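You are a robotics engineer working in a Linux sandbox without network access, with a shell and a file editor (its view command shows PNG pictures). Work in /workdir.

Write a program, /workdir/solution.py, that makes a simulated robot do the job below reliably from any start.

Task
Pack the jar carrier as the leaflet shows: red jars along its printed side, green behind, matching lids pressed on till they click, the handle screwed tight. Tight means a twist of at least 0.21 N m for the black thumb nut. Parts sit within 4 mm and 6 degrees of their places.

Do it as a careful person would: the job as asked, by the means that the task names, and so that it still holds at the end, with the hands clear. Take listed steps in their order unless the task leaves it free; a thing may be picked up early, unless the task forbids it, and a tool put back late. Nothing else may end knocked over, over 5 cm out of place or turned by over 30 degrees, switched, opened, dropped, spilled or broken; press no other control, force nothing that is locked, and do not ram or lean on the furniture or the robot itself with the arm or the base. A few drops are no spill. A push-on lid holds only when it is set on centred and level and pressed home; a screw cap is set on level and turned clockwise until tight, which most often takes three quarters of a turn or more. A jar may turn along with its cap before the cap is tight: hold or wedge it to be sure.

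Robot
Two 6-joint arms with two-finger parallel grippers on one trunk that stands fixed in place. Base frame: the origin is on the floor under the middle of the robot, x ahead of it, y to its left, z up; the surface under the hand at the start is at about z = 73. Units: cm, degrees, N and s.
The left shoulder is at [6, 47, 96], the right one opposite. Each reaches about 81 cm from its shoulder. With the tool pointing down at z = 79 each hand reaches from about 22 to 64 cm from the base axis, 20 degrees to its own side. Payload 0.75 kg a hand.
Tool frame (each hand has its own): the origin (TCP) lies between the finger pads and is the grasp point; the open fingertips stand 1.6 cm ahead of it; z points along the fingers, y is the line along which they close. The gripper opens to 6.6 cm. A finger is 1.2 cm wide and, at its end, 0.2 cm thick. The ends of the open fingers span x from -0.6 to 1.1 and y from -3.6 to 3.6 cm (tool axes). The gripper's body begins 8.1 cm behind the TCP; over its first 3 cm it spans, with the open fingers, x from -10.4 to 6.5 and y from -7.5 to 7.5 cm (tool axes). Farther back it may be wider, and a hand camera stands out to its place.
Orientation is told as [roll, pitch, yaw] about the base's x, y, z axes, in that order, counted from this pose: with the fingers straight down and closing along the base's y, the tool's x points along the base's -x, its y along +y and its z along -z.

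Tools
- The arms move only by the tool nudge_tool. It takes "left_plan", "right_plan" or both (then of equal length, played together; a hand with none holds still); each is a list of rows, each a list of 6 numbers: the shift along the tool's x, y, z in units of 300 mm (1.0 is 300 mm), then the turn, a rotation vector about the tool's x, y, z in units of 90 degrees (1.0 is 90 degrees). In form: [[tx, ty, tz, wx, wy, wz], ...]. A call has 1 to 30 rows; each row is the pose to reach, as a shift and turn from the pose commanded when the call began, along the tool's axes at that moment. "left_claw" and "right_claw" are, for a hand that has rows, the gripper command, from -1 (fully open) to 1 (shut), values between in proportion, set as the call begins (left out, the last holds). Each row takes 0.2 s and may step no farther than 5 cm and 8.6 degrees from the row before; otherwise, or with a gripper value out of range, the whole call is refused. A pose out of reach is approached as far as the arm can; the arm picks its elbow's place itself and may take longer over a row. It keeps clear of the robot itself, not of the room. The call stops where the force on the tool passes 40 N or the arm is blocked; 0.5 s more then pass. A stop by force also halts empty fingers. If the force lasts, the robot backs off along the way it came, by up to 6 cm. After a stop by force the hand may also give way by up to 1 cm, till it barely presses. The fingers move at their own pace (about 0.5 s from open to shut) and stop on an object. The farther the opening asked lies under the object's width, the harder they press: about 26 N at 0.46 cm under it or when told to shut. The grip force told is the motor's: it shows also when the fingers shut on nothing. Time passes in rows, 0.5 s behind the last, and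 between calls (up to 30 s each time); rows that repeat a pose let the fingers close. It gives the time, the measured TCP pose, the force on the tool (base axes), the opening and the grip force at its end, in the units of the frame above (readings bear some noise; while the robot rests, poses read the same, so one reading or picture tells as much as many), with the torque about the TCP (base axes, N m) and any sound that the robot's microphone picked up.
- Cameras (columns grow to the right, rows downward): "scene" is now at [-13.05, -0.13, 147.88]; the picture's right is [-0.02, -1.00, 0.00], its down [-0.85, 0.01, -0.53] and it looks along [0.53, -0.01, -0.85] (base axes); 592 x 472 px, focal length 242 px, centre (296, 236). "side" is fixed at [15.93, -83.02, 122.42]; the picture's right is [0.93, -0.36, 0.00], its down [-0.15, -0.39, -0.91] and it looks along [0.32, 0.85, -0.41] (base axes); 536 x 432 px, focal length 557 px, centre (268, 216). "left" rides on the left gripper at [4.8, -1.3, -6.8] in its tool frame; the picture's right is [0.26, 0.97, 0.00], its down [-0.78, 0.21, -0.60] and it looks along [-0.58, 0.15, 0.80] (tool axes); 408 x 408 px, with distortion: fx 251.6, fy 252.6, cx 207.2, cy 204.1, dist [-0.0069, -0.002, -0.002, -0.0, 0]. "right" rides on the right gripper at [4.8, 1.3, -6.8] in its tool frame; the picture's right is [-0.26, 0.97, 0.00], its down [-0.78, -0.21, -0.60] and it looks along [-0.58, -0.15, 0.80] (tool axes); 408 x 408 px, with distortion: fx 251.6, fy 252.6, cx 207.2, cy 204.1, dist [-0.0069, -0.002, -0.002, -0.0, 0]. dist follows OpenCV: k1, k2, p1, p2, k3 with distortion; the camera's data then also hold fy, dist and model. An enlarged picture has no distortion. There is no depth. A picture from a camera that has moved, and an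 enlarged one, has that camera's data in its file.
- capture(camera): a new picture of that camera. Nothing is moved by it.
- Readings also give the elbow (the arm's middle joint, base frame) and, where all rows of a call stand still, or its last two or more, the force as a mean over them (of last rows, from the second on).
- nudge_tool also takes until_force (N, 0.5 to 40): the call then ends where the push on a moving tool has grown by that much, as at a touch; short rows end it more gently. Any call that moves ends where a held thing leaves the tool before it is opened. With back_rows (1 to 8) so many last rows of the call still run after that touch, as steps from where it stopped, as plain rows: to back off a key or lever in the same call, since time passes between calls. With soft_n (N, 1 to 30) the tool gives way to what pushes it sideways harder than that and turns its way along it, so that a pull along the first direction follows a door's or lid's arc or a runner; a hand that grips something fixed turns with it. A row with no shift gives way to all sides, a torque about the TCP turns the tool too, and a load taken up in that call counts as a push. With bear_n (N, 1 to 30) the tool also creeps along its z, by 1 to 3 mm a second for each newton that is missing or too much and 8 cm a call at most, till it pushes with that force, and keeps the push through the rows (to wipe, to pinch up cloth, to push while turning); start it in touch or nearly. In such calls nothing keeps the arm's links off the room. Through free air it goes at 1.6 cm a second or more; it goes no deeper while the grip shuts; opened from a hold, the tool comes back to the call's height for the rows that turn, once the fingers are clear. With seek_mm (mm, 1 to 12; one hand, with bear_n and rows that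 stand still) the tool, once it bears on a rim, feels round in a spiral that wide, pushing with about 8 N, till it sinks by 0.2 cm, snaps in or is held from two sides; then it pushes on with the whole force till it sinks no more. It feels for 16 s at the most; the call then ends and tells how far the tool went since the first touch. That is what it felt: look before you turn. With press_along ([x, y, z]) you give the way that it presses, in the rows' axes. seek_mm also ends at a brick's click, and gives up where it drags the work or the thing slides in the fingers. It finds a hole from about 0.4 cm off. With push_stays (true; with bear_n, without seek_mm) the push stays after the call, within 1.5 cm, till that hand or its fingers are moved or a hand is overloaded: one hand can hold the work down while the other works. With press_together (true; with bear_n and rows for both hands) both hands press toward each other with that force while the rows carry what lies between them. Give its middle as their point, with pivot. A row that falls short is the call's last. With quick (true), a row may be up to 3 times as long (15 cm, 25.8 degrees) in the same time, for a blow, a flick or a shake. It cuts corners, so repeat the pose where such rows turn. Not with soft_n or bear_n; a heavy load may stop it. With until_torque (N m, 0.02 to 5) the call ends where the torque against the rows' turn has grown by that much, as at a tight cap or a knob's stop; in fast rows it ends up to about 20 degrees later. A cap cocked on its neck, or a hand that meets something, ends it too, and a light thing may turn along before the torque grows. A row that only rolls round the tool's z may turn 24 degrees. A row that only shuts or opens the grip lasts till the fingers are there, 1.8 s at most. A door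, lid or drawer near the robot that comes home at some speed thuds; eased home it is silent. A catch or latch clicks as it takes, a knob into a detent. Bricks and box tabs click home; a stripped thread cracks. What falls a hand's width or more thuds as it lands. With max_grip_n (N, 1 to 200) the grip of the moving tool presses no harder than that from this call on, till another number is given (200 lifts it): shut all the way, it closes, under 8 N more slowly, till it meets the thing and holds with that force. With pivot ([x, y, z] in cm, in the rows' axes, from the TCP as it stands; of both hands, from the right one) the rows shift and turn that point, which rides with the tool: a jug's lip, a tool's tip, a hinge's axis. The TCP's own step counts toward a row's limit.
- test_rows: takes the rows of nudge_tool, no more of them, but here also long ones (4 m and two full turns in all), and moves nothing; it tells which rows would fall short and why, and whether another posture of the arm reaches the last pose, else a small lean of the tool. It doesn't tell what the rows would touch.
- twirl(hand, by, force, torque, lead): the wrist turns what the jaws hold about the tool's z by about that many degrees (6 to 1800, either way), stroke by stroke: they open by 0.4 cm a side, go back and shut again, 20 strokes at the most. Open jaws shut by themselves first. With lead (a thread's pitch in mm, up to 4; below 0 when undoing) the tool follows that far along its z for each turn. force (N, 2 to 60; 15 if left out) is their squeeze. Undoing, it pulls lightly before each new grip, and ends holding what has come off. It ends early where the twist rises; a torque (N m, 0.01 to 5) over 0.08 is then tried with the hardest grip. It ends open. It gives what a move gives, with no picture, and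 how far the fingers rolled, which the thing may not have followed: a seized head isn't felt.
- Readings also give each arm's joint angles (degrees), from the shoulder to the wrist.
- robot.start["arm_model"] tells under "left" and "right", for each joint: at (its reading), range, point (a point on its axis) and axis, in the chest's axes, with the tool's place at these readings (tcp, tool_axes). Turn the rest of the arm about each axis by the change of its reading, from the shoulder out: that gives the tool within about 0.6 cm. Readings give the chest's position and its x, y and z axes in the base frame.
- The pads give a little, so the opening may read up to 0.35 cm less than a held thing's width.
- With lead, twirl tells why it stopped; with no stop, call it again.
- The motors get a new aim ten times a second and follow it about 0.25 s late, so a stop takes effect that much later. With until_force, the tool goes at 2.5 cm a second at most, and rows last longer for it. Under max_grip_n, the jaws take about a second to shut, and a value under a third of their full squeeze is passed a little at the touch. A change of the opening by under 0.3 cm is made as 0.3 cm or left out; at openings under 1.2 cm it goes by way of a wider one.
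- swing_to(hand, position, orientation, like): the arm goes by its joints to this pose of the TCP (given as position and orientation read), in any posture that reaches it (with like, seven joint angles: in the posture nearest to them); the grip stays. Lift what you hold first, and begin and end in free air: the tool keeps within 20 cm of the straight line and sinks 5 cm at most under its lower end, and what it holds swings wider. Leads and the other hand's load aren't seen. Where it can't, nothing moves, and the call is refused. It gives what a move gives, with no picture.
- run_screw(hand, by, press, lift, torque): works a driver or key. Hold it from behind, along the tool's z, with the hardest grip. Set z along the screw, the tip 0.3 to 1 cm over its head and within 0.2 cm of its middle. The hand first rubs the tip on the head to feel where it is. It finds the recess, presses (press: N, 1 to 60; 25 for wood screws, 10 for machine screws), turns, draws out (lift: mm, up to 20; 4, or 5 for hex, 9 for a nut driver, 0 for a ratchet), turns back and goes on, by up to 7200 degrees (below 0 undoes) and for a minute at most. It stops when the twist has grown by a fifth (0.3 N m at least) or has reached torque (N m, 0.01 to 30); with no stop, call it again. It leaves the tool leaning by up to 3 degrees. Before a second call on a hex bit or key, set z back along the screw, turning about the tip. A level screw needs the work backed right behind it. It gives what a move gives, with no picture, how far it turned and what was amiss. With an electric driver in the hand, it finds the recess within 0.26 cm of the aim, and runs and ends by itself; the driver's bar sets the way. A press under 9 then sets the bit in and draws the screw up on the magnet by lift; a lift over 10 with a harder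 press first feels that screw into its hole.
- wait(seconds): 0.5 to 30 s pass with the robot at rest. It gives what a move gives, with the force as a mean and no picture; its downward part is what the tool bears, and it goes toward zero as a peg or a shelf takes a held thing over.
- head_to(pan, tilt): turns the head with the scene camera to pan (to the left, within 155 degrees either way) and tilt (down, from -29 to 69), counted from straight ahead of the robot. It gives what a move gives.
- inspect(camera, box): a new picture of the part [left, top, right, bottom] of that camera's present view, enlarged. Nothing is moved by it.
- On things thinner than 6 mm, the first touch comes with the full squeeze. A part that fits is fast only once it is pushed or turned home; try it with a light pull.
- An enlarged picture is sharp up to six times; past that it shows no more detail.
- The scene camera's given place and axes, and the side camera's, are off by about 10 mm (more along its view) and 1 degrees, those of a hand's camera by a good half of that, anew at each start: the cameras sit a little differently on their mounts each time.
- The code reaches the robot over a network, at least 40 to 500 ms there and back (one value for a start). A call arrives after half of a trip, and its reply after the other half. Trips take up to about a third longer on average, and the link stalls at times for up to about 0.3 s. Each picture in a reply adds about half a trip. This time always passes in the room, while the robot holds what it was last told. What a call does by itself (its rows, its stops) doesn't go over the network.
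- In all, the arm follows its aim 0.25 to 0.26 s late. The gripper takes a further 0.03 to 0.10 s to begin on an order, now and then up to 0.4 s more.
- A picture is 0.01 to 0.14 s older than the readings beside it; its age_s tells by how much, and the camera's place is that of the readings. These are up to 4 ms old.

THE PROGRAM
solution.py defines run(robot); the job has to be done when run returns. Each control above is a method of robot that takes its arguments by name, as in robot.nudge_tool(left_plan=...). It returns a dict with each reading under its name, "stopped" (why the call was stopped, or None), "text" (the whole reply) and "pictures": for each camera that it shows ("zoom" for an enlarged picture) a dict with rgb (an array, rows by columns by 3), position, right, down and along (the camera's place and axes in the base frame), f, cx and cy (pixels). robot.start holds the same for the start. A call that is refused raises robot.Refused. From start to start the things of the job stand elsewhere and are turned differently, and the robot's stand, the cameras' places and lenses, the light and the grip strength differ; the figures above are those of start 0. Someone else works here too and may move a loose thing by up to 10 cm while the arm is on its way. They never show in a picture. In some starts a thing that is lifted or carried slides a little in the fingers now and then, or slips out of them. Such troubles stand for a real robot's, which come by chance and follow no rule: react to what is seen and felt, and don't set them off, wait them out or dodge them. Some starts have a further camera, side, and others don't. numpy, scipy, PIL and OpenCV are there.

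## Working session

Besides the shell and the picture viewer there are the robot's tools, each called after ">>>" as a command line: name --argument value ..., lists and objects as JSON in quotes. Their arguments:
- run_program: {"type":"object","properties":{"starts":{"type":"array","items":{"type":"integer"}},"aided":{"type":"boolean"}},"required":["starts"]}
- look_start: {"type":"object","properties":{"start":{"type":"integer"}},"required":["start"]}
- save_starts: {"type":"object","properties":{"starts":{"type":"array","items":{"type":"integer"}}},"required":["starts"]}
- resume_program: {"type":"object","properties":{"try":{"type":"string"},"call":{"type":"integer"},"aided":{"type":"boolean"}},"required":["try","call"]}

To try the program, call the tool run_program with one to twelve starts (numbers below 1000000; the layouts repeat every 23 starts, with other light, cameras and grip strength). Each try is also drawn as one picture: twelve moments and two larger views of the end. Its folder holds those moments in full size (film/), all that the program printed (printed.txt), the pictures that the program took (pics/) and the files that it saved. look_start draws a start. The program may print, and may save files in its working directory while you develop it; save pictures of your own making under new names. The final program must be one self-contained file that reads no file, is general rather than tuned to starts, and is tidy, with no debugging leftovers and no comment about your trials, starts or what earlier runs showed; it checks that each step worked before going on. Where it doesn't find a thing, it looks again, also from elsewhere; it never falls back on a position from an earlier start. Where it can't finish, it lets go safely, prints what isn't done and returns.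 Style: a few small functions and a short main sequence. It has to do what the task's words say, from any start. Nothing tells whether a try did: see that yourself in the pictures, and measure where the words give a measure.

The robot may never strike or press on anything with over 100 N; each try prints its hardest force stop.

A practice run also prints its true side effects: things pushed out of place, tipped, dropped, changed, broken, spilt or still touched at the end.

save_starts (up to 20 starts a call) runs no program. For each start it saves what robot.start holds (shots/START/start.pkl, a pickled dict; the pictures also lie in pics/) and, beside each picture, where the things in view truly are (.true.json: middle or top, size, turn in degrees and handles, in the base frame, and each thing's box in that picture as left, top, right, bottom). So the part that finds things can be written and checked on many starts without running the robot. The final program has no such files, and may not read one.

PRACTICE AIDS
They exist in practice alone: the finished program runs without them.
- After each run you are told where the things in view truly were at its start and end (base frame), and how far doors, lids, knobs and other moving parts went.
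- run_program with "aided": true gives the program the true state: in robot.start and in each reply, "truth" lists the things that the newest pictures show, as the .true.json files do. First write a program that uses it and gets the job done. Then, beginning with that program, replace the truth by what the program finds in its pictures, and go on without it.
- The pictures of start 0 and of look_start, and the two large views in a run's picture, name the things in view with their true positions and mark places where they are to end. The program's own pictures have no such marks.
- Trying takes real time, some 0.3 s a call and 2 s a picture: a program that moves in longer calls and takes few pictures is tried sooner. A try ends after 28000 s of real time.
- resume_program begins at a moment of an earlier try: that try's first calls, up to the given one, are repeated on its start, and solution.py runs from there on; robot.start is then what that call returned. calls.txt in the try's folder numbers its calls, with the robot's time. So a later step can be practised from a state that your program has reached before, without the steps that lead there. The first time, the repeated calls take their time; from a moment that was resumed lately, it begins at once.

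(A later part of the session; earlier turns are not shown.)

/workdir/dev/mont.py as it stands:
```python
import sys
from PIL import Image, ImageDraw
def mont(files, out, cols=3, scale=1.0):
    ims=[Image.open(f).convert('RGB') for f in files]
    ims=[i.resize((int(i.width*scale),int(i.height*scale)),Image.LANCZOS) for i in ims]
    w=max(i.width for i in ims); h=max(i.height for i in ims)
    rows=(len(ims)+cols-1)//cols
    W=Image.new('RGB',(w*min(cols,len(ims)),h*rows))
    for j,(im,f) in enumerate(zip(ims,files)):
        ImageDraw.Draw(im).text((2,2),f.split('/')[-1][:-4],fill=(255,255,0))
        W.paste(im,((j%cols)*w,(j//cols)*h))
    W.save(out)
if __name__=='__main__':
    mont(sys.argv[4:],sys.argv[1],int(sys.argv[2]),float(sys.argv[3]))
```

```bash
cd /workdir && grep -v "^.\{12\} move" runs/019_start9/log.txt | cut -c1-210 | sed -n 1,175p
```

```text
 405    0.0 STEP 15  handle
 405    0.0 PICK handle left at [52.53 36.32] cost 5.2 lean 0 tcp [ 0.   -0.85  1.85]
 408  698.3   look#1 scene mean 0.93 n2 handle 0.93 d[ 0.02 -0.   -0.  ] 
 409  698.3   look#2 left mean 0.94 n1  
 411  700.7   look#3 left mean 0.90 n1 handle 0.90 d[ 0.06 -0.01 -0.01] 
 413  703.0   look#4 left mean 0.90 n1 handle 0.90 d[ 0.03  0.01 -0.  ] 
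 415  706.8  grip l (0,) w 2.09 f 33.1 F [-0.6, 0.3, 3.8]
 415  706.8 BRING carrier [ 0.   0.  11.8]
 417  712.9   look#5 scene mean 0.86 n17 handle 0.91 d[0.12 0.23 0.17] tilt 0.7; carrier 0.91 d[-0.01  0.    0.  ] 
 418  712.9   look#6 left mean 0.83 n4  
 418  712.9 FIT_HANDLE carrier [ 0.   0.  11.8]
 420  716.2   look#7 scene mean 0.86 n17 handle 0.98 d[ 0.02 -0.   -0.05] tilt 0.5; carrier 0.91 d[ 0.01 -0.    0.  ] 
 421  716.2   look#8 left mean 0.73 n6  LOW red lid:0.42
 423  718.9   look#9 scene mean 0.86 n17 handle 0.94 d[ 0.02  0.04 -0.02] tilt 0.1; carrier 0.92 d[-0.01 -0.    0.  ] 
 424  718.9   look#10 left mean 0.77 n5  
 426  721.6   look#11 scene mean 0.86 n17 handle 0.95 d[ 0.02 -0.03 -0.02] tilt 0.3; carrier 0.93 d[-0.  0.  0.] 
 427  721.6   look#12 left mean 0.74 n6  LOW red lid:0.42
 429  724.2   look#13 scene mean 0.85 n17 handle 0.91 d[ 0.01  0.01 -0.01] tilt 0.2; carrier 0.92 d[-0. -0.  0.] 
 430  724.2   look#14 left mean 0.82 n5  
 432  728.4  press l 6 err [-0.02  0.15 -0.42] 0.6 dq [0.06 0.34 0.18 0.05 0.03 0.09] F [-0.7, 1.1, -3.1] T [-0.18, -0.12, -0.16] w 2.09
 433  728.4   look#15 scene mean 0.85 n17 handle 0.96 d[ 0.01 -0.   -0.04] tilt 0.6; carrier 0.92 d[-0.01  0.02  0.  ] 
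 434  728.4   look#16 left mean 0.82 n5  
 434  728.4   THREADED [0.34 0.55] ends [ -0.12  10.64  14.66  -0.13 -10.46  14.45]
 434  728.4 SEAT carrier [ 0.   0.  11.8]
 436  732.8  press l 3 err [ 0.03 -0.02 -0.02] 0.2 dq [ 0.03  0.26 -0.44 -0.03  0.34  0.14] F [2.9, -3.3, -1.4] T [0.03, -0.03, 0.03] w 2.09
 437  733.8  press l 1.5 err [-0.06  0.08  0.  ] 0.2 dq [ 0.03 -0.07  0.13 -0.08  0.15  0.04] F [0.4, -0.2, -0.8] T [-0.07, -0.02, 0.04] w 2.09
 437  733.8 RELEASE carrier
 438  735.1  grip l (3.09,) w 3.09 f 0.1 F [2.3, -2.3, 0.0]
 440  736.7   look#17 scene mean 0.87 n17 handle 0.98 d[ 0.04  0.04 -0.12] 
 441  736.7   look#18 left mean 0.74 n8  LOW red lid:0.47
 441  736.7    FAULTS [0.35 0.29 0.29 0.36 0.52 0.4  0.26 0.47 0.21 0.39 0.42 0.32 0.29 0.44 0.22 0.36]
 441  736.7 CLEAR_HANDS
 443  740.8   look#19 scene mean 0.79 n16 red jar 0.62 d[-0.01 -0.01  0.  ]; green jar -1.00 d[-1.4  -0.04  0.  ]; green jar 0.77 d[-0.   -0.01  0.  ] LOW green lid:0.22
 443  740.8 INSPECT [] [0.35 0.26 0.3  0.55 3.99 0.44 0.23 0.48 0.23 0.56 3.93 0.32 0.29 0.46 0.25 0.35  inf  inf]
 443  740.8 STEP 16  nut
 443  740.8 PICK nut left at [45.2  21.29] cost 1.6 lean 0 tcp [-0.    0.    2.15]
 445  746.2   look#20 scene mean 0.92 n9 nut 0.96 d[0.01 0.01 0.  ] 
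 446  746.2   look#21 left mean 0.67 n1  
 448  749.1   look#22 left mean 0.63 n1 nut 0.63 d[-0.01 -0.   -0.02] 
 450  753.3  grip l (0,) w 2.87 f 32.6 F [-1.6, 0.5, 1.2]
 450  753.3 BRING carrier [ 0.   10.55 13.4 ]
 452  759.2   look#23 scene mean 0.89 n12 nut -1.00 d[-0. -0.  0.] tilt 0.1; carrier 0.95 d[0. 0. 0.] 
 453  759.2   look#24 left mean 0.79 n8 nut 0.41 d[ 0. -0.  0.] tilt 0.2 LOW nut:0.41
 453  759.2 FIT_NUT carrier [ 0.   10.55 13.4 ]
 455  762.7   look#25 scene mean 0.89 n13 nut -1.00 d[-0. -0.  0.] tilt 0.3; carrier 0.94 d[0. 0. 0.] 
 456  762.7   look#26 left mean 0.73 n7 nut 0.35 d[ 0. -0. -0.] tilt 0.1 LOW nut:0.35
 459  769.3  press l 1.5 err [ 0.01  0.05 -0.06] 0.0 dq [ 0.05 -0.01  0.14  0.   -0.13  0.04] F [-0.1, -0.9, 1.9] T [-0.02, 0.02, -0.02] w 2.87
 459  769.3 RELEASE carrier
 460  770.7  grip l (3.87,) w 3.88 f 0.0 F [-0.5, 0.7, 1.2]
 462  772.4   look#27 scene mean 0.89 n13 nut 1.00 d[-0.01 -0.09 -0.01] 
 463  772.4   look#28 left mean 0.70 n9  LOW green lid:0.07
 465  779.2  roll [-162.5] False j6 -157.9 z 19.10 F [3.3, -2.3, 0.0] T [0.01, -0.01, -0.01] w 3.88
 467  781.7   look#29 left mean 0.82 n3 nut 0.70 d[-0.18 -0.01 -0.11]; carrier -1.00 d[-0.11  0.03 -0.12] 
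 468  784.6  grip l (0,) w 2.69 f 33.7 F [-0.5, 0.8, 3.5]
 469  785.8  press l 3 err [ 0.    0.   -0.01] 0.1 dq [-0.    0.01  0.01  0.   -0.01 -0.1 ] F [0.6, -0.5, 7.6] T [0.01, 0.12, -0.04] w 2.69
 470  789.7  roll [316.1  23. ] False j6 157.7 z 16.35 F [-2.0, -0.6, 9.1] T [0.23, -0.07, 0.11] w 2.69
 470  789.7  SCREW (23,) twist 0.0 nut z 14.18
 471  791.1  grip l (3.94,) w 3.98 f 0.1 F [-0.1, -0.5, 1.1]
 472  795.0  roll [-315.8] False j6 -157.6 z 15.72 F [-0.2, 0.2, -0.4] T [-0.01, 0.06, -0.03] w 3.98
 474  797.0   look#30 left mean 0.81 n3 nut 0.64 d[-0.17  0.12 -0.04]; carrier -1.00 d[-0.07  0.13 -0.04] 
 475  800.6  grip l (0,) w 2.67 f 32.8 F [-1.4, 1.3, 2.6]
 476  801.9  press l 3 err [0. 0. 0.] 0.0 dq [-0. -0.  0. -0. -0. -0.] F [0.6, -1.3, 6.8] T [-0.02, 0.03, -0.04] w 2.67
 477  805.7  roll [315.6  23. ] False j6 157.7 z 15.98 F [0.5, -1.7, 5.8] T [0.05, -0.13, 0.09] w 2.67
 477  805.7  SCREW (23,) twist 0.0 nut z 14.07
 478  807.1  grip l (3.94,) w 3.98 f 0.1 F [0.0, -0.2, -0.3]
 479  811.0  roll [-315.8] False j6 -157.4 z 15.33 F [1.1, -2.0, 0.5] T [0.03, 0.05, 0.01] w 3.98
 481  813.0   look#31 left mean 0.87 n3 nut 0.72 d[ 0.04  0.07 -0.06]; carrier -1.00 d[ 0.01  0.07 -0.05] 
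 482  816.7  grip l (0,) w 2.67 f 33.2 F [-0.7, 0.1, 4.2]
 483  820.5  roll [315.7  23. ] False j6 157.8 z 16.04 F [-3.6, 3.7, 4.4] T [-0.03, -0.19, 0.06] w 2.67
 483  820.5  SCREW (23,) twist 0.0 nut z 13.96
 484  822.0  grip l (3.94,) w 3.98 f 0.0 F [0.5, -0.5, 0.1]
 485  825.8  roll [-315.8] False j6 -157.4 z 15.86 F [1.0, -1.1, 0.5] T [-0.02, 0.08, -0.04] w 3.98
 487  827.7   look#32 left mean 0.79 n3 nut 0.62 d[-0.19  0.22 -0.07]; carrier -1.00 d[-0.09  0.21 -0.05] 
 489  831.5   look#33 left mean 0.82 n3 nut 0.62 d[-0.01 -0.    0.  ]; carrier -1.00 d[-0.03  0.   -0.01] 
 490  835.0  grip l (0,) w 2.67 f 32.7 F [1.0, -1.6, 6.4]
 491  838.8  roll [315.2  23. ] False j6 157.8 z 15.79 F [-3.5, 2.7, 4.9] T [0.04, -0.02, 0.03] w 2.67
 491  838.8  SCREW (23,) twist 0.0 nut z 13.84
 492  840.3  grip l (3.94,) w 3.98 f 0.0 F [0.8, -0.5, 1.3]
 493  844.1  roll [-315.9] False j6 -157.4 z 15.68 F [-1.6, 0.1, 0.2] T [0.02, -0.02, -0.06] w 3.98
 495  846.0   look#34 left mean 0.85 n3 nut 0.64 d[-0.18  0.25 -0.05]; carrier -1.00 d[-0.07  0.25 -0.06] 
 497  850.0   look#35 left mean 0.85 n3 nut 0.65 d[-0.01 -0.    0.  ]; carrier -1.00 d[-0.02 -0.01  0.01] 
 498  852.2  grip l (0,) w 2.69 f 32.7 F [-1.9, 2.0, 3.4]
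 499  856.2  roll [315.5  23. ] False j6 157.3 z 15.61 F [-3.7, 3.5, 3.7] T [0.2, -0.16, 0.08] w 2.67
 499  856.2  SCREW (23,) twist 0.0 nut z 13.74
 500  857.7  grip l (3.94,) w 3.98 f 0.1 F [-0.6, 0.3, -0.1]
 501  861.5  roll [-315.8] False j6 -157.5 z 15.55 F [-0.5, 1.6, 1.3] T [-0.04, 0.0, -0.01] w 3.98
 503  863.4   look#36 left mean 0.82 n3 nut 0.67 d[-0.32  0.3  -0.05]; carrier -1.00 d[-0.18  0.31 -0.05] 
 505  867.2   look#37 left mean 0.86 n3 nut 0.68 d[ 0.01 -0.01 -0.01]; carrier -1.00 d[ 0.01 -0.01 -0.  ] 
 506  869.5  grip l (0,) w 2.67 f 32.6 F [0.6, -0.5, 5.7]
 508  880.5  roll [315.6   7. ] False j6 157.9 z 15.58 F [-1.8, 1.0, 9.0] T [0.2, 0.19, 0.07] w 2.67
 508  880.5  SCREW (7,) twist 0.0 nut z 13.62
 509  881.9  grip l (3.94,) w 3.98 f 0.1 F [-0.1, 0.5, 0.5]
 510  885.7  roll [-316.] False j6 -157.1 z 15.40 F [-1.0, 0.7, 0.4] T [0.04, 0.05, -0.04] w 3.98
 512  887.6   look#38 left mean 0.83 n2 nut 0.70 d[-0.25  0.39 -0.05]; carrier -1.00 d[-0.15  0.41 -0.09] 
 514  891.7   look#39 left mean 0.84 n3 nut 0.63 d[ 0.    0.01 -0.01]; carrier -1.00 d[-0.    0.01 -0.  ] 
 515  893.9  grip l (0,) w 2.67 f 33.6 F [-0.7, 0.0, 6.1]
 517  903.6    TEXT nudge_tool stopped in row 11 (left hand): the torque grew by the amount asked; the commanded pose is now the measured one
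 517  903.6  roll [315.1   7. ] True j6 118.0 z 15.60 F [-0.1, 0.7, 1.3] T [-0.17, -0.1, -0.28] w 2.67
 518  904.9  roll [2.] False j6 118.2 z 15.60 F [-0.7, -0.5, -0.1] T [0.0, -0.07, 0.26] w 2.67
 519  906.1  roll [2.] False j6 120.1 z 15.59 F [-0.6, -0.2, 0.1] T [0.05, -0.06, 0.3] w 2.67
 520  907.4  roll [2.] False j6 122.0 z 15.59 F [-0.7, -0.6, 0.3] T [0.04, 0.01, 0.35] w 2.67
 521  908.6  roll [2.] False j6 123.9 z 15.59 F [-0.5, -0.8, 0.0] T [0.09, -0.04, 0.34] w 2.67
 522  909.9  roll [2.] False j6 126.0 z 15.59 F [-1.1, 1.5, -0.2] T [0.08, 0.0, 0.38] w 2.67
 522  909.9  SCREW (7,) twist 0.38 nut z 13.52
 523  911.3  grip l (3.67,) w 3.67 f 0.1 F [-0.8, 1.5, -0.1]
 525  915.2  roll [-125.9] False j6 -0.1 z 18.49 F [0.7, -1.3, -0.9] T [-0.05, 0.03, -0.01] w 3.67
 526  915.2   look#40 scene mean 0.87 n13 nut 0.94 d[-0.17  0.22  0.  ]; carrier 0.94 d[-0.11  0.18  0.  ] 
 527  915.2   look#41 left mean 0.72 n6  
 527  915.2    FAULTS [0.33 0.26 0.31 0.45 3.94 0.45 0.25 0.49 0.27 0.43 3.92 0.32 0.3  0.48 0.24 0.3  0.16]
 527  915.2 STEP 17  nut
 527  915.2 PICK nut right at [ 47.57 -24.11] cost 0.9 lean 0 tcp [-0.    0.    2.15]
 531  923.9   look#42 scene mean 0.69 n2 nut 1.00 d[ 0.01  0.   -0.  ] LOW rack:0.38
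 532  923.9   look#43 right mean 0.76 n2  
 534  926.7   look#44 right mean 0.64 n1 nut 0.64 d[-0.07 -0.04 -0.01] 
 536  929.7   look#45 right mean 0.60 n1 nut 0.60 d[-0.01 -0.01 -0.04] 
 538  932.3   look#46 right mean 0.59 n1 nut 0.59 d[0.   0.02 0.01] 
 540  936.5  grip r (0,) w 2.7 f 33.1 F [-0.7, -0.9, 4.9]
 540  936.5 BRING carrier [  0.   -10.55  13.4 ]
 542  940.4   look#47 scene mean 0.81 n14 nut -1.00 d[-0.  0.  0.] tilt 0.3; carrier 0.97 d[-0.01 -0.01  0.  ] LOW green lid:0.47 rack:0.38
 543  940.4   look#48 right mean 0.76 n8 nut 0.47 d[0. 0. 0.] tilt 0.5 LOW nut:0.47
 543  940.4 FIT_NUT carrier [  0.   -10.55  13.4 ]
 545  943.9   look#49 scene mean 0.81 n14 nut -1.00 d[-0.  0.  0.] tilt 0.3; carrier 0.97 d[0. 0. 0.] LOW rack:0.34
 546  943.9   look#50 right mean 0.78 n8 nut 0.53 d[ 0.02 -0.08 -0.07] tilt 0.3 
 548  946.6   look#51 scene mean 0.80 n14 nut -1.00 d[0. 0. 0.] tilt 0.1; carrier 0.97 d[-0. -0.  0.] LOW rack:0.38
 549  946.6   look#52 right mean 0.79 n8 nut 0.49 d[ 0.  0. -0.] tilt 0.0 LOW nut:0.49
 551  949.4   look#53 scene mean 0.81 n14 nut -1.00 d[0. 0. 0.] tilt 0.3; carrier 0.97 d[0. 0. 0.] LOW rack:0.37
 552  949.4   look#54 right mean 0.72 n9 nut 0.45 d[ 0.  0. -0.] tilt 0.2 LOW green lid:0.11 nut:0.45
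 555  954.9  press r 1.5 err [-0.04  0.02 -0.22] 0.1 dq [ 0.05  0.08  0.29 -0.01 -0.37  0.15] F [2.2, 2.4, 5.4] T [-0.12, 0.11, 0.02] w 2.69
 555  954.9 RELEASE carrier
 556  956.3  grip r (3.69,) w 3.67 f 0.0 F [1.0, 0.9, 0.9]
 558  958.0   look#55 scene mean 0.79 n15 nut 0.88 d[ 0.23 -0.06  0.06] LOW rack:0.33
 559  958.0   look#56 right mean 0.77 n10  LOW green lid:0.23
 561  964.2  roll [-160.9] False j6 -157.5 z 18.96 F [2.6, 3.7, -1.6] T [-0.02, -0.01, -0.04] w 3.98
 563  966.4   look#57 right mean 0.72 n4 nut 0.66 d[-0.13  0.1  -0.04]; carrier -1.00 d[-0.1   0.05 -0.06] LOW green lid:0.43
 565  970.4   look#58 right mean 0.70 n4 nut 0.61 d[ 0.01  0.   -0.  ]; carrier -1.00 d[0.04 0.01 0.  ] LOW green lid:0.40
 566  974.2  grip r (0,) w 2.87 f 33.0 F [0.3, -0.8, 2.7]
 567  975.4  press r 3 err [ 0.    0.01 -0.01] 0.1 dq [ 0.04  0.06 -0.08 -0.1   0.07  0.06] F [-1.7, -1.5, 5.9] T [0.2, 0.15, 0.04] w 2.87
 568  979.3  roll [315.  23.] False j6 157.7 z 16.04 F [-0.9, -1.8, 7.1] T [0.02, 0.08, 0.03] w 2.86
 568  979.3  SCREW (23,) twist 0.0 nut z 14.16
 569  980.7  grip r (3.94,) w 3.96 f 0.1 F [0.2, -0.2, 1.0]
 570  984.6  roll [-315.7] False j6 -157.2 z 15.49 F [0.0, 0.2, 1.8] T [-0.06, 0.02, 0.0] w 3.96
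 572  986.6   look#59 right mean 0.66 n3 nut 0.69 d[-0.29 -0.08 -0.02]; carrier -1.00 d[-0.17 -0.1  -0.03] LOW green lid:0.45
 574  990.9   look#60 right mean 0.69 n4 nut 0.66 d[-0.01  0.   -0.01]; carrier -1.00 d[ 0.   -0.   -0.01] LOW green lid:0.26
 575  994.6  grip r (0,) w 2.86 f 33.9 F [-2.5, -2.2, 0.5]
 576  995.8  press r 3 err [ 0.    0.01 -0.01] 0.0 dq [ 0.01  0.02 -0.02 -0.   -0.    0.01] F [-0.2, 0.5, 4.9] T [0.06, -0.01, -0.01] w 2.86
 577  999.7  roll [315.5  23. ] False j6 157.5 z 16.02 F [-0.1, -0.3, 4.9] T [0.18, 0.12, 0.07] w 2.86
 577  999.7  SCREW (23,) twist 0.0 nut z 14.05
 578 1001.1  grip r (3.94,) w 3.94 f 0.1 F [-0.1, -0.9, 0.9]
 579 1005.0  roll [-315.5] False j6 -157.5 z 15.46 F [1.0, 1.4, 0.7] T [0.0, 0.04, -0.02] w 3.94
 581 1007.0   look#61 right mean 0.57 n3 nut 0.64 d[-0.08 -0.   -0.01]; carrier -1.00 d[-0.05 -0.01 -0.04] LOW green lid:0.26
 583 1011.2   look#62 right mean 0.70 n4 nut 0.64 d[ 0.   -0.01  0.  ]; carrier -1.00 d[ 0.01 -0.   -0.01] LOW green lid:0.42
 584 1013.6  grip r (0,) w 2.86 f 32.8 F [1.4, -0.5, 6.8]
 585 1017.4  roll [315.5  23. ] False j6 157.7 z 16.11 F [0.7, -1.9, 3.5] T [-0.05, 0.12, 0.06] w 2.86
 585 1017.4  SCREW (23,) twist 0.0 nut z 13.96
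 586 1018.7  grip r (3.94,) w 3.94 f 0.1 F [0.3, -0.5, 0.1]
 587 1022.5  roll [-316.] False j6 -157.4 z 15.90 F [0.6, -0.8, 0.3] T [0.06, 0.0, -0.04] w 3.94
 589 1024.4   look#63 right mean 0.61 n3 nut 0.61 d[-0.21 -0.05 -0.03]; carrier -1.00 d[-0.1  -0.07 -0.03] LOW green lid:0.36
 591 1028.6   look#64 right mean 0.62 n3 nut 0.67 d[-0.01 -0.    0.01]; carrier -1.00 d[0.07 0.01 0.01] LOW green lid:0.36
 592 1031.6  grip r (0,) w 2.84 f 33.1 F [-2.1, -1.9, 2.6]
 593 1035.5  roll [315.4  23. ] False j6 158.0 z 15.76 F [-1.0, -2.5, 0.4] T [0.13, 0.2, 0.05] w 2.84
 593 1035.5  SCREW (23,) twist 0.0 nut z 13.85
 594 1036.9  grip r (3.94,) w 3.94 f 0.0 F [0.7, 0.5, 0.7]
 595 1040.8  roll [-316.] False j6 -157.3 z 15.68 F [-1.5, -1.7, 0.2] T [0.05, -0.03, -0.03] w 3.94
 597 1042.6   look#65 right mean 0.64 n4 nut 0.71 d[-0.09 -0.03 -0.04]; carrier -1.00 d[ 0.   -0.03 -0.04] LOW green lid:0.25
 599 1046.6   look#66 right mean 0.65 n3 nut 0.73 d[-0.   -0.01  0.  ]; carrier -1.00 d[-0.01 -0.01 -0.01] LOW green lid:0.35
 600 1049.6  grip r (0,) w 2.82 f 33.1 F [-1.4, -2.0, 3.7]
 601 1053.4  roll [315.  23.] False j6 157.6 z 15.85 F [1.6, -0.4, 7.0] T [-0.07, 0.16, 0.1] w 2.81
 601 1053.4  SCREW (23,) twist 0.0 nut z 13.74
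 602 1054.9  grip r (3.94,) w 3.91 f 0.0 F [1.2, -0.1, 1.3]
 603 1058.7  roll [-315.6] False j6 -157.4 z 15.47 F [1.1, 1.0, 0.3] T [-0.05, 0.01, -0.03] w 3.91
 605 1060.6   look#67 right mean 0.53 n3 nut 0.70 d[-0.16 -0.02 -0.03]; carrier -1.00 d[-0.04 -0.01 -0.03] LOW green lid:0.26
 607 1063.4   look#68 right mean 0.56 n3 nut 0.68 d[-0.    0.03 -0.01]; carrier -1.00 d[ 0.04  0.03 -0.  ] LOW green lid:0.20
 608 1066.4  grip r (0,) w 2.75 f 32.8 F [-0.4, -0.2, 3.6]
 610 1077.3  roll [315.2   7. ] False j6 157.7 z 15.50 F [0.2, -0.8, -0.6] T [0.19, 0.11, 0.08] w 2.69
 610 1077.3  SCREW (7,) twist 0.0 nut z 13.64
```

View /workdir/runs/019_start9/film.png

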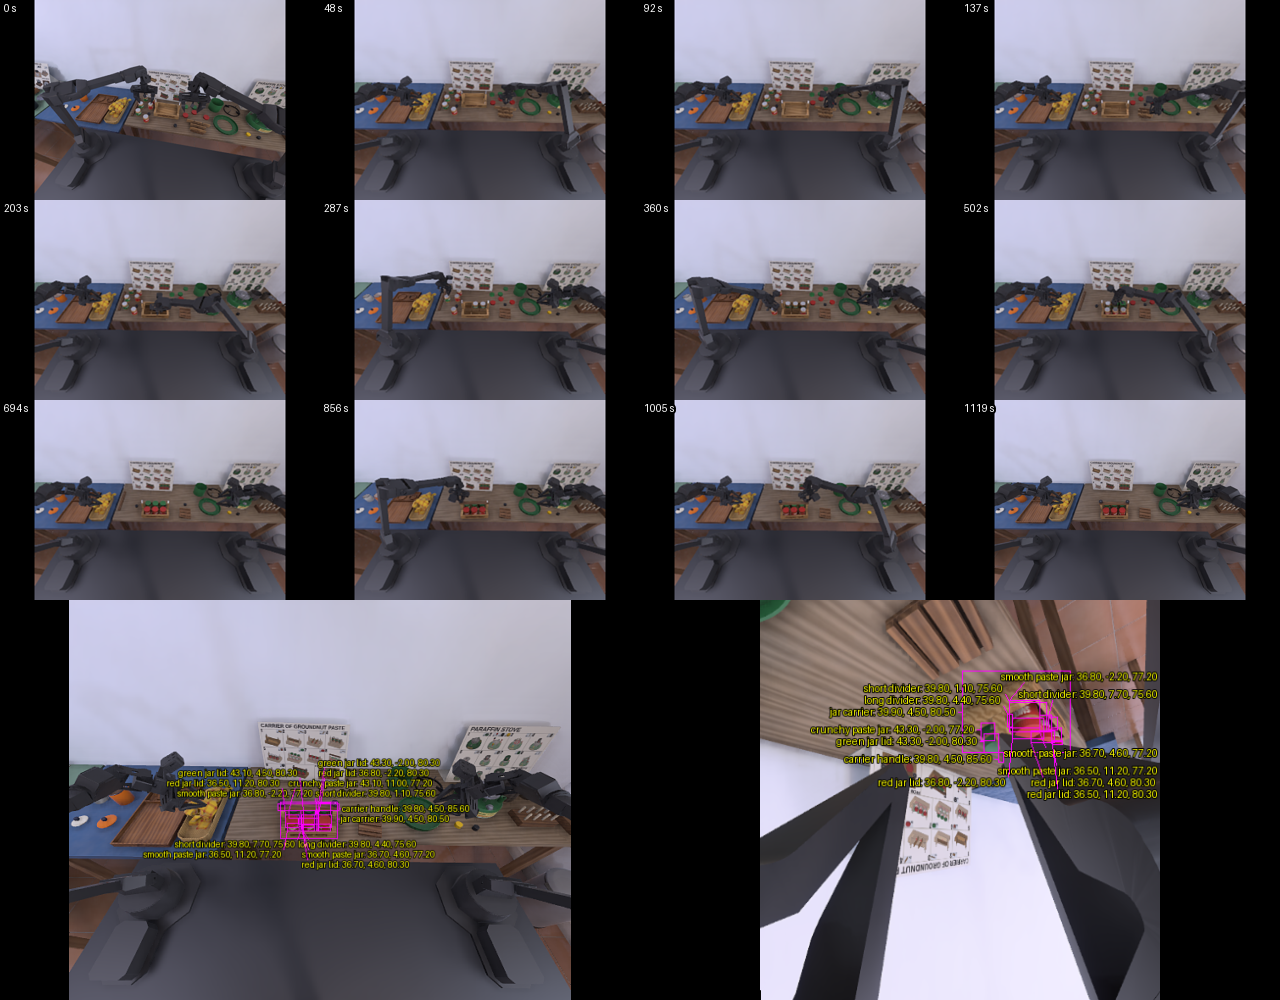

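```bash
cd /workdir && grep -v "^.\{12\} move" runs/019_start9/log.txt | cut -c1-230 | sed -n '176,$p' | grep -v TRUE
```

```text
 611 1078.7  grip r (3.94,) w 3.89 f 0.0 F [-2.5, -2.2, 0.9]
 612 1082.6  roll [-316.] False j6 -157.8 z 15.33 F [-1.4, -1.4, 0.1] T [0.01, -0.04, -0.03] w 3.89
 614 1084.5   look#69 right mean 0.67 n3 nut 0.69 d[-0.21 -0.09 -0.08]; carrier -1.00 d[-0.11 -0.1  -0.07] LOW green lid:0.45
 616 1087.5   look#70 right mean 0.68 n3 nut 0.72 d[-0.03 -0.03  0.01]; carrier -1.00 d[-0.02 -0.03  0.01] LOW green lid:0.42
 617 1089.8  grip r (0,) w 2.7 f 32.8 F [-2.3, -1.1, 0.3]
 619 1099.4    TEXT nudge_tool stopped in row 11 (right hand): the torque grew by the amount asked; the commanded pose is now the measured one
 619 1099.4  roll [315.8   7. ] True j6 114.1 z 15.20 F [-2.8, -1.4, -2.5] T [0.03, -0.13, -0.25] w 2.69
 620 1100.7  roll [2.] False j6 114.3 z 15.20 F [-0.9, -0.7, 0.5] T [0.19, -0.1, 0.36] w 2.69
 621 1102.0  roll [2.] False j6 116.3 z 15.20 F [1.1, 1.1, 1.6] T [-0.07, 0.04, 0.3] w 2.69
 622 1103.2  roll [2.] False j6 118.5 z 15.20 F [1.0, -0.1, 2.2] T [0.03, 0.01, 0.31] w 2.69
 623 1104.5  roll [2.] False j6 120.1 z 15.20 F [0.8, 0.3, 2.1] T [0.0, 0.07, 0.36] w 2.69
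 624 1105.7  roll [2.] False j6 122.1 z 15.20 F [0.3, 0.8, 4.0] T [-0.11, 0.17, 0.37] w 2.69
 624 1105.7  SCREW (7,) twist 0.37 nut z 13.52
 625 1107.2  grip r (3.69,) w 3.67 f 0.0 F [0.3, 0.2, 0.4]
 627 1111.1  roll [-122.4] False j6 0.3 z 18.36 F [-0.3, 0.8, -2.2] T [0.0, -0.03, 0.0] w 3.67
 628 1111.1   look#71 scene mean 0.74 n15 nut 0.18 d[-0.38 -0.74  0.06]; carrier 0.94 d[-0.08 -0.4   0.05] LOW green lid:0.49 rack:0.32 nut:0.18
 629 1111.1   look#72 right mean 0.72 n5 nut 0.43 d[ 0.03 -0.05 -0.02] LOW nut:0.43
 629 1111.1 PRINT Looking again: the nut is off its place
 629 1111.1 CLEAR_HANDS
 631 1116.5 FIND_THINGS
 634 1116.5   look#73 scene mean 0.82 n18 red jar 0.82 d[0.39 0.08 0.  ]; green jar -1.00 d[ 0.02 -0.03  0.  ]; green jar 0.76 d[0.01 0.02 0.01] LOW green lid:0.21 red lid:0.38
 634 1116.5   look#74 scene mean 0.88 n18 red jar 0.86 d[-0.06  0.    0.  ]; green jar -1.00 d[ 0.01 -0.    0.  ]; green jar 0.78 d[0. 0. 0.] 
 634 1116.5 SURVEY lacking []
 634 1116.5    FAULTS [0.33 0.33 0.4  0.55 3.89 0.39 0.99 0.51 0.37 0.32 4.12 0.22 0.31 0.54 0.37 0.37 0.13 0.22]
 634 1116.5 CLEAR_HANDS
 635 1116.5   look#75 scene mean 0.85 n18 red jar 0.76 d[ 0.03 -0.01 -0.01]; green jar 0.77 d[-0.01 -0.01 -0.01]; green jar 0.73 d[-0.02  0.02 -0.01] 
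 635 1116.5 INSPECT [] [0.33 0.36 0.39 0.92 3.92 0.39 1.04 0.58 0.4  1.27 0.47 0.2  0.27 0.57 0.39 0.38 0.11 0.17]
 635 1116.5 PRINT calls 635 sim 1116.5 real 818
```

```bash
cd /workdir && grep TRUE runs/019_start9/log.txt | cut -c1-150 | head -20; python3 dev/mont.py /tmp/m.png 2 0.55 runs/019_start9/o071_scene.jpg runs/019_start9/o075_scene.jpg runs/019_start9/o070_right.jpg runs/019_start9/o072_right.jpg
```

```text
 634 1116.5    TRUE carrier [39.9, 4.5, 80.5] 1.0 believed [39.32  4.35] 0.5
 634 1116.5    TRUE long divider [-0.1 -0.1  2.6] yaw 0.0 tilt 0 [73.8, 77.4]
 634 1116.5    TRUE short divider [-0.04  3.2   2.6 ] yaw -91.0 tilt 0 [73.8, 77.4]
 634 1116.5    TRUE short divider [-0.16 -3.4   2.6 ] yaw -90.0 tilt 0 [73.8, 77.4]
 634 1116.5    TRUE smooth paste jar [-3.2   0.16  4.2 ] yaw -43.0 tilt 0 [73.8, 80.6]
 634 1116.5    TRUE smooth paste jar [-3.22 -6.64  4.2 ] yaw 9.0 tilt 0 [73.8, 80.6]
 634 1116.5    TRUE smooth paste jar [-3.28  6.76  4.2 ] yaw 103.0 tilt 0 [73.8, 80.6]
 634 1116.5    TRUE crunchy paste jar [ 3.2  -0.06  4.2 ] yaw -75.0 tilt 0 [73.8, 80.6]
 634 1116.5    TRUE crunchy paste jar [3.31 6.44 4.2 ] yaw -8.0 tilt 0 [73.8, 80.6]
 634 1116.5    TRUE crunchy paste jar [ 3.29 -6.56  4.2 ] yaw -65.0 tilt 0 [73.8, 80.6]
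 634 1116.5    TRUE carrier handle [-0.1  0.  12.6] yaw 0.0 tilt 0 [84.8, 86.4]
 634 1116.5    TRUE red jar lid [-3.2   0.16  7.3 ] yaw -2.0 tilt 0 [79.5, 81.0]
 634 1116.5    TRUE red jar lid [-3.22 -6.64  7.3 ] yaw -62.0 tilt 0 [79.5, 81.0]
 634 1116.5    TRUE red jar lid [-3.28  6.76  7.3 ] yaw 126.0 tilt 0 [79.5, 81.0]
 634 1116.5    TRUE green jar lid [ 3.2  -0.06  7.3 ] yaw -5.0 tilt 0 [79.5, 81.0]
 634 1116.5    TRUE green jar lid [ 3.29 -6.56  7.3 ] yaw 1.0 tilt 0 [79.5, 81.0]
```

View /tmp/m.png

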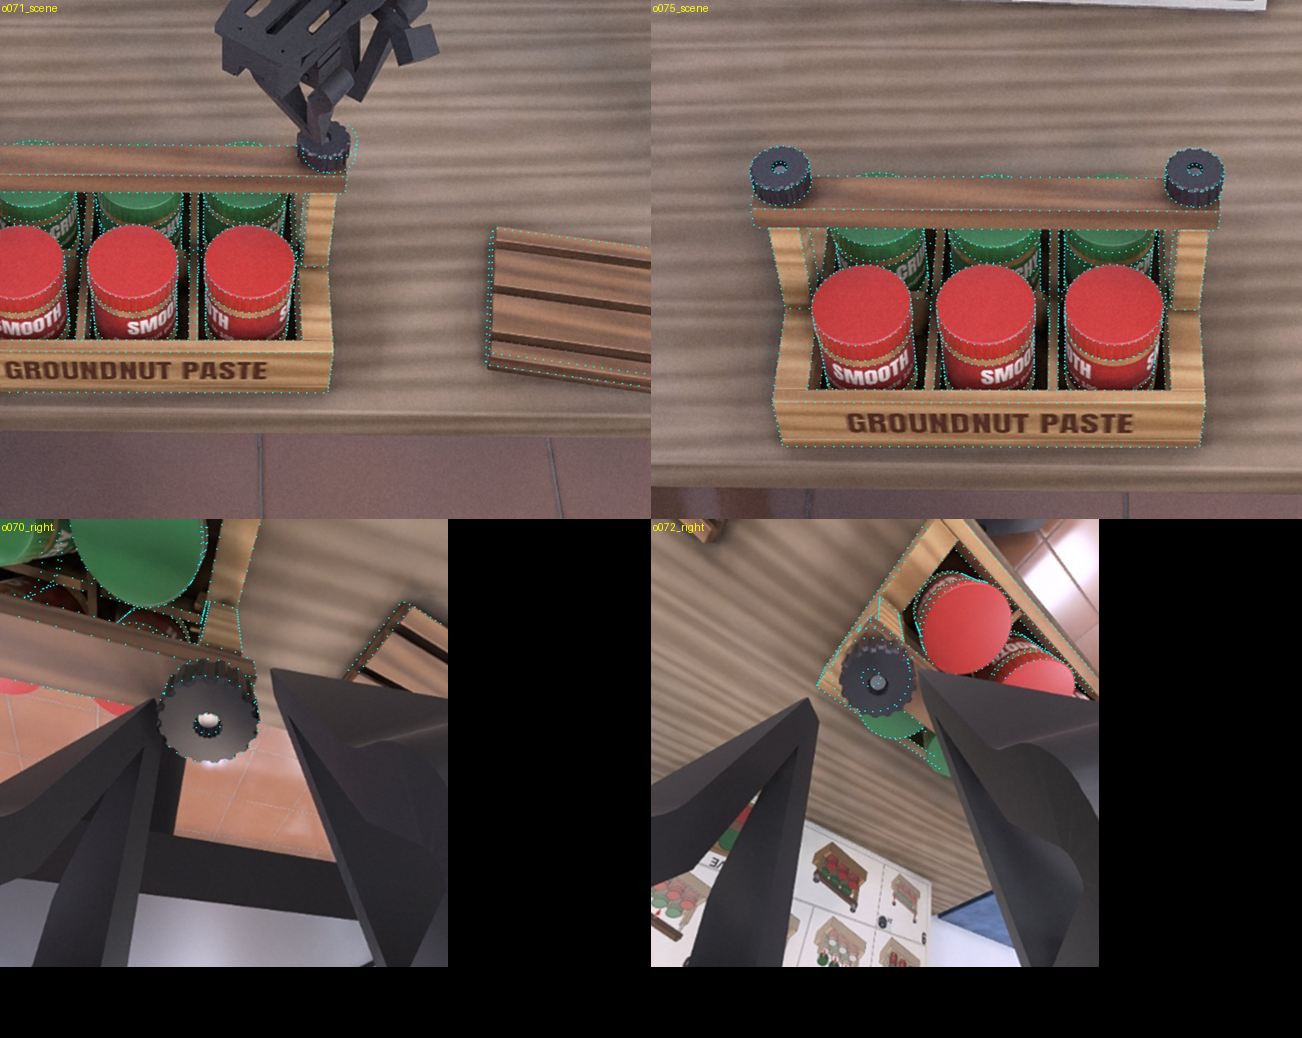

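```bash
cd /workdir && cat src/a_geometry.py | sed -n 1,40p; sed -n 140,296p src/c_vision.py
```

```text
"""Packs the jar carrier as its leaflet shows. Lengths are in cm, angles in degrees."""
import contextlib
import functools
import itertools
from collections import namedtuple

import cv2
import numpy as np
from scipy.spatial import ConvexHull
from scipy.spatial.transform import Rotation

TABLE = 73.0
SIDE = {"left": 1, "right": -1}
OTHER = {"left": "right", "right": "left"}
inv = np.linalg.inv
norm = np.linalg.norm


# ---------------------------------------------------------------- frames

def frame(position=(0, 0, 0), rotation=np.eye(3)):
    pose = np.eye(4)
    pose[:3, 3], pose[:3, :3] = position, rotation
    return pose


def shift(x=0.0, y=0.0, z=0.0):
    return frame((x, y, z))


def turn(axis, angle):
    i, j = {"x": (1, 2), "y": (2, 0), "z": (0, 1)}[axis]
    c, s = np.cos(np.radians(angle)), np.sin(np.radians(angle))
    pose = np.eye(4)
    pose[[i, i, j, j], [i, j, i, j]] = c, -s, s, c
    return pose


def standing(x, y, yaw=0.0, z=TABLE):
    return shift(x, y, z) @ turn("z", yaw)

    def pixels(self, seen):
        """Projects points that are given in the camera's frame."""
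        return self.f * seen[..., :2] / np.maximum(seen[..., 2:], 0.01) + self.centre

    def project(self, points):
        return self.pixels(apply(inv(self.camera.pose), points))

    def at(self, layer, pixels):
        index = np.rint(pixels).astype(int)
        return layer[index[..., 1].clip(0, layer.shape[0] - 1), index[..., 0].clip(0, layer.shape[1] - 1)]

    def cover(self, hulls, margin):
        """A mask of the convex hulls of these sets of corners, widened by so many cm."""
        mask = np.zeros(self.free.shape, np.uint8)
        for seen in (apply(inv(self.camera.pose), corners) for corners in hulls):
            if seen[:, 2].min() > 1:
                outline = cv2.convexHull(self.pixels(seen).astype(np.int32))
                cv2.fillConvexPoly(mask, outline, 1)
                cv2.polylines(mask, [outline], True, 1, int(2 * margin * self.f / seen[:, 2].max()) + 1)
        return mask > 0

    def trace(self, relative, edges):
        """Edge points in the camera's frame, and the edges' normals in the picture."""
        seen = apply(relative, edges[:, :3])
        along = edges[:, 3:6] @ np.swapaxes(relative[..., :3, :3], -1, -2)
        tangent = along[..., :2] * seen[..., 2:] - seen[..., :2] * along[..., 2:]
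        return seen, tangent[..., ::-1] * (-1, 1) / (norm(tangent, axis=-1, keepdims=True) + 1e-9)

    def nearest_edges(self, pixels, normals, window):
        """How far along each normal the picture shows an edge, and how clearly (0 to 1)."""
        across, along = np.arange(-window - 1.5, window + 1.51, 0.5), np.linspace(-2.5, 2.5, 5)
        strip = (pixels[:, None, None] + normals[:, None, None] * across[:, None, None]
                 + (normals[:, ::-1] * (1, -1))[:, None, None] * along[:, None]).astype(np.float32)
        profile = cv2.remap(self.image, strip.reshape(len(pixels), -1, 2), None, cv2.INTER_LINEAR,
                            borderMode=cv2.BORDER_REPLICATE).reshape(len(pixels), len(across), 5, 3).mean(2)
        slope = norm(profile[:, 2:] - profile[:, :-2], axis=2)
        before, here, after, across = slope[:, :-2], slope[:, 1:-1], slope[:, 2:], across[2:-2]
        peak = (here >= before) & (here > after) & (here > 0.025)
        merit = peak * np.minimum(here, 0.25) * np.exp(-0.85 * (across / window) ** 2)
        best = np.arange(len(pixels)), merit.argmax(1)
        fraction = (before - after)[best] / np.minimum((before - 2 * here + after)[best], -1e-6)
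        return across[best[1]] + 0.25 * fraction.clip(-1, 1), peak[best] * np.minimum(here[best] / 0.08, 1)

    def edge_scores(self, relatives, edges, count=120):
        """How well the edges meet the picture's, for each of many poses in the camera's frame."""
        if self.ridges is None:
            dx, dy = (cv2.Sobel(self.image, cv2.CV_32F, *order) / 8 for order in ((1, 0), (0, 1)))
            total = np.sqrt((dx ** 2 + dy ** 2).sum(2)) + 1e-4
            slopes = (norm(dx * np.cos(a) + dy * np.sin(a), axis=2) for a in np.arange(12) * np.pi / 12)
            layers = ((np.tanh(slope / 0.1) * (slope / total) ** 8).astype(np.float32) for slope in slopes)
            self.ridges = np.dstack([(cv2.GaussianBlur(layer, (0, 0), 2) - cv2.GaussianBlur(layer, (0, 0), 6))
                                     * self.free for layer in layers])
        edges, scores = thinned(edges, count), []
        for chunk in np.array_split(relatives, len(relatives) // 1500 + 1):
            seen, normals = self.trace(chunk, edges)
            index = np.rint(self.pixels(seen)).astype(int).clip(0, np.subtract(self.free.shape[::-1], 1))
            slant = np.rint(np.arctan2(normals[..., 1], normals[..., 0]) * 12 / np.pi).astype(int) % 12
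            scores.append(self.ridges[index[..., 1], index[..., 0], slant].mean(1))
        return np.concatenate(scores)

    def learn_paints(self, bare):
        """Grades every pixel by its colour against the table's, which shows at the pixels `bare`."""
        light = np.log(cv2.GaussianBlur(self.rgb.astype(np.float32), (0, 0), 0.8) + 6)
        red, green, blue = np.moveaxis(light - np.median(self.at(light, bare), axis=0), 2, 0)
        warmth, tint = red - blue, red - green - 0.6 * (green - blue)
        paints = {"red": ramp(red - green, 0.3, 0.5), "warmth": warmth.clip(-0.45, 0.6),
                  "green": ramp(green - red, 0.35, 0.55) * ramp(green - blue, -0.3, -0.15)}
        grey = ramp(-warmth, 0.05, 0.18) * (1 - paints["green"])
        paints.update(bright=paints["red"] + paints["green"], pale=grey * ramp(green, -0.15, 0.15),
                      black=grey * ramp(-green, -0.1, 0.15))
        paints["table"] = (ramp(-np.abs(tint), -0.16, -0.11) * ramp(-np.abs(warmth), -0.6, -0.5)
                           * (1 - ramp(-warmth, 0.1, 0.2) * ramp(green, 0.2, 0.35)))
        self.paints = paints

    def warm_rims(self, relatives, edges, gap):
        """For each pose, the share of the outline that is warmer in hue inside than outside."""
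        warmth, scores = cv2.GaussianBlur(self.paints["warmth"], (0, 0), gap / 2), []
        for chunk in np.array_split(relatives, len(relatives) // 2000 + 1):
            seen, normals = self.trace(chunk, edges)
            facing = [(edges[:, k:k + 3] @ np.swapaxes(chunk[:, :3, :3], 1, 2) * seen).sum(2) < 0 for k in (6, 9)]
            outward = facing[0].astype(int) - facing[1]
            pixels, step = self.pixels(seen), gap * normals * outward[..., None]
            rise = ramp(self.at(warmth, pixels - step) - self.at(warmth, pixels + step), 0.02, 0.09)
            scores.append((rise * self.at(self.free, pixels)).sum(1) / np.abs(outward).sum(1).clip(1))
        return np.concatenate(scores)


class Sight:
    """Edges of one body that a view should show, and how well it does."""

    def __init__(self, view, node, edges, share=1.0):
        self.view, self.node, self.edges, self.share, self.support = view, node, edges, share, 0.0

    def measure(self, pose, window):
        """The normal equations for a small twist of the body, in its own axes."""
        relative = inv(self.view.camera.pose) @ pose
        seen, normals = self.view.trace(relative, self.edges)
        offsets, clearness = self.view.nearest_edges(self.view.pixels(seen), normals, window)
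        self.support = np.mean(np.minimum(2 * clearness, 1) * (np.abs(offsets) < 1.0))
        scale = self.view.f / seen[:, 2:]
        pull = np.c_[normals, -(normals * seen[:, :2]).sum(1) / seen[:, 2]] * scale @ relative[:3, :3]
        rows = np.c_[pull, np.cross(self.edges[:, :3], pull)]
        weighted = rows * (0.8 * clearness / (1 + (offsets / (0.3 * window)) ** 2))[:, None]
        return weighted.T @ rows, weighted.T @ offsets

    def refine(self, pose, doubt, windows=(5, 4, 3, 2, 2)):
        """Fits this body alone, with the camera as it is believed to be."""
        error = np.zeros(6)
        for window in windows:
            matrix, vector = self.measure(pose @ twist(error), window)
            error = np.linalg.solve(np.eye(6) + doubt @ matrix, doubt @ (vector + matrix @ error))
        self.measure(pose @ twist(error), 2)
        return pose @ twist(error)


MODEL_DOUBT = spread(0.015, 0.1)


def fit_sights(belief, sights, prior, windows):
    """Moves the belief's mean to fit all sights at once. Gives the covariance that results."""
    size = len(prior)
    for window in windows:
        total, pull = np.zeros((size, size)), np.zeros(size)
        for sight in sights:
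            matrix, vector = sight.measure(sight.node.pose, window)
            moves = sight.node.relative_jacobian(sight.view.camera)
            soften = moves.T @ inv(np.eye(6) + matrix @ MODEL_DOUBT)
            total += soften @ matrix @ moves
            pull += soften @ vector
        cov = np.linalg.solve(np.eye(size) + belief.cov @ total, belief.cov)
        belief.mean = prior + cov @ (pull + total @ (belief.mean - prior))
    return (cov + cov.T) / 2


def steer(node, other, change):
    """Changes the belief's mean as little as may be, so that `node` makes this twist against `other`."""
    moves = node.relative_jacobian(other)
    gain = node.belief.cov @ moves.T
    node.belief.mean = node.belief.mean + gain @ np.linalg.solve(moves @ gain + spread(0.02, 0.02), change)


def steps(reach, step):
    count = int(reach / step + 0.5)
    return np.arange(-count, count + 1) * step


def twists_from(vectors):
    poses = np.tile(np.eye(4), (len(vectors), 1, 1))
    poses[:, :3, 3], poses[:, :3, :3] = vectors[:, :3], Rotation.from_rotvec(vectors[:, 3:]).as_matrix()
    return poses


def twists(*axes):
    """The poses for all combinations of values along and about the six axes (cm, degrees)."""
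    grid = np.stack(np.meshgrid(*axes, indexing="ij"), -1).reshape(-1, 6)
    return twists_from(np.c_[grid[:, :3], np.radians(grid[:, 3:])])
```

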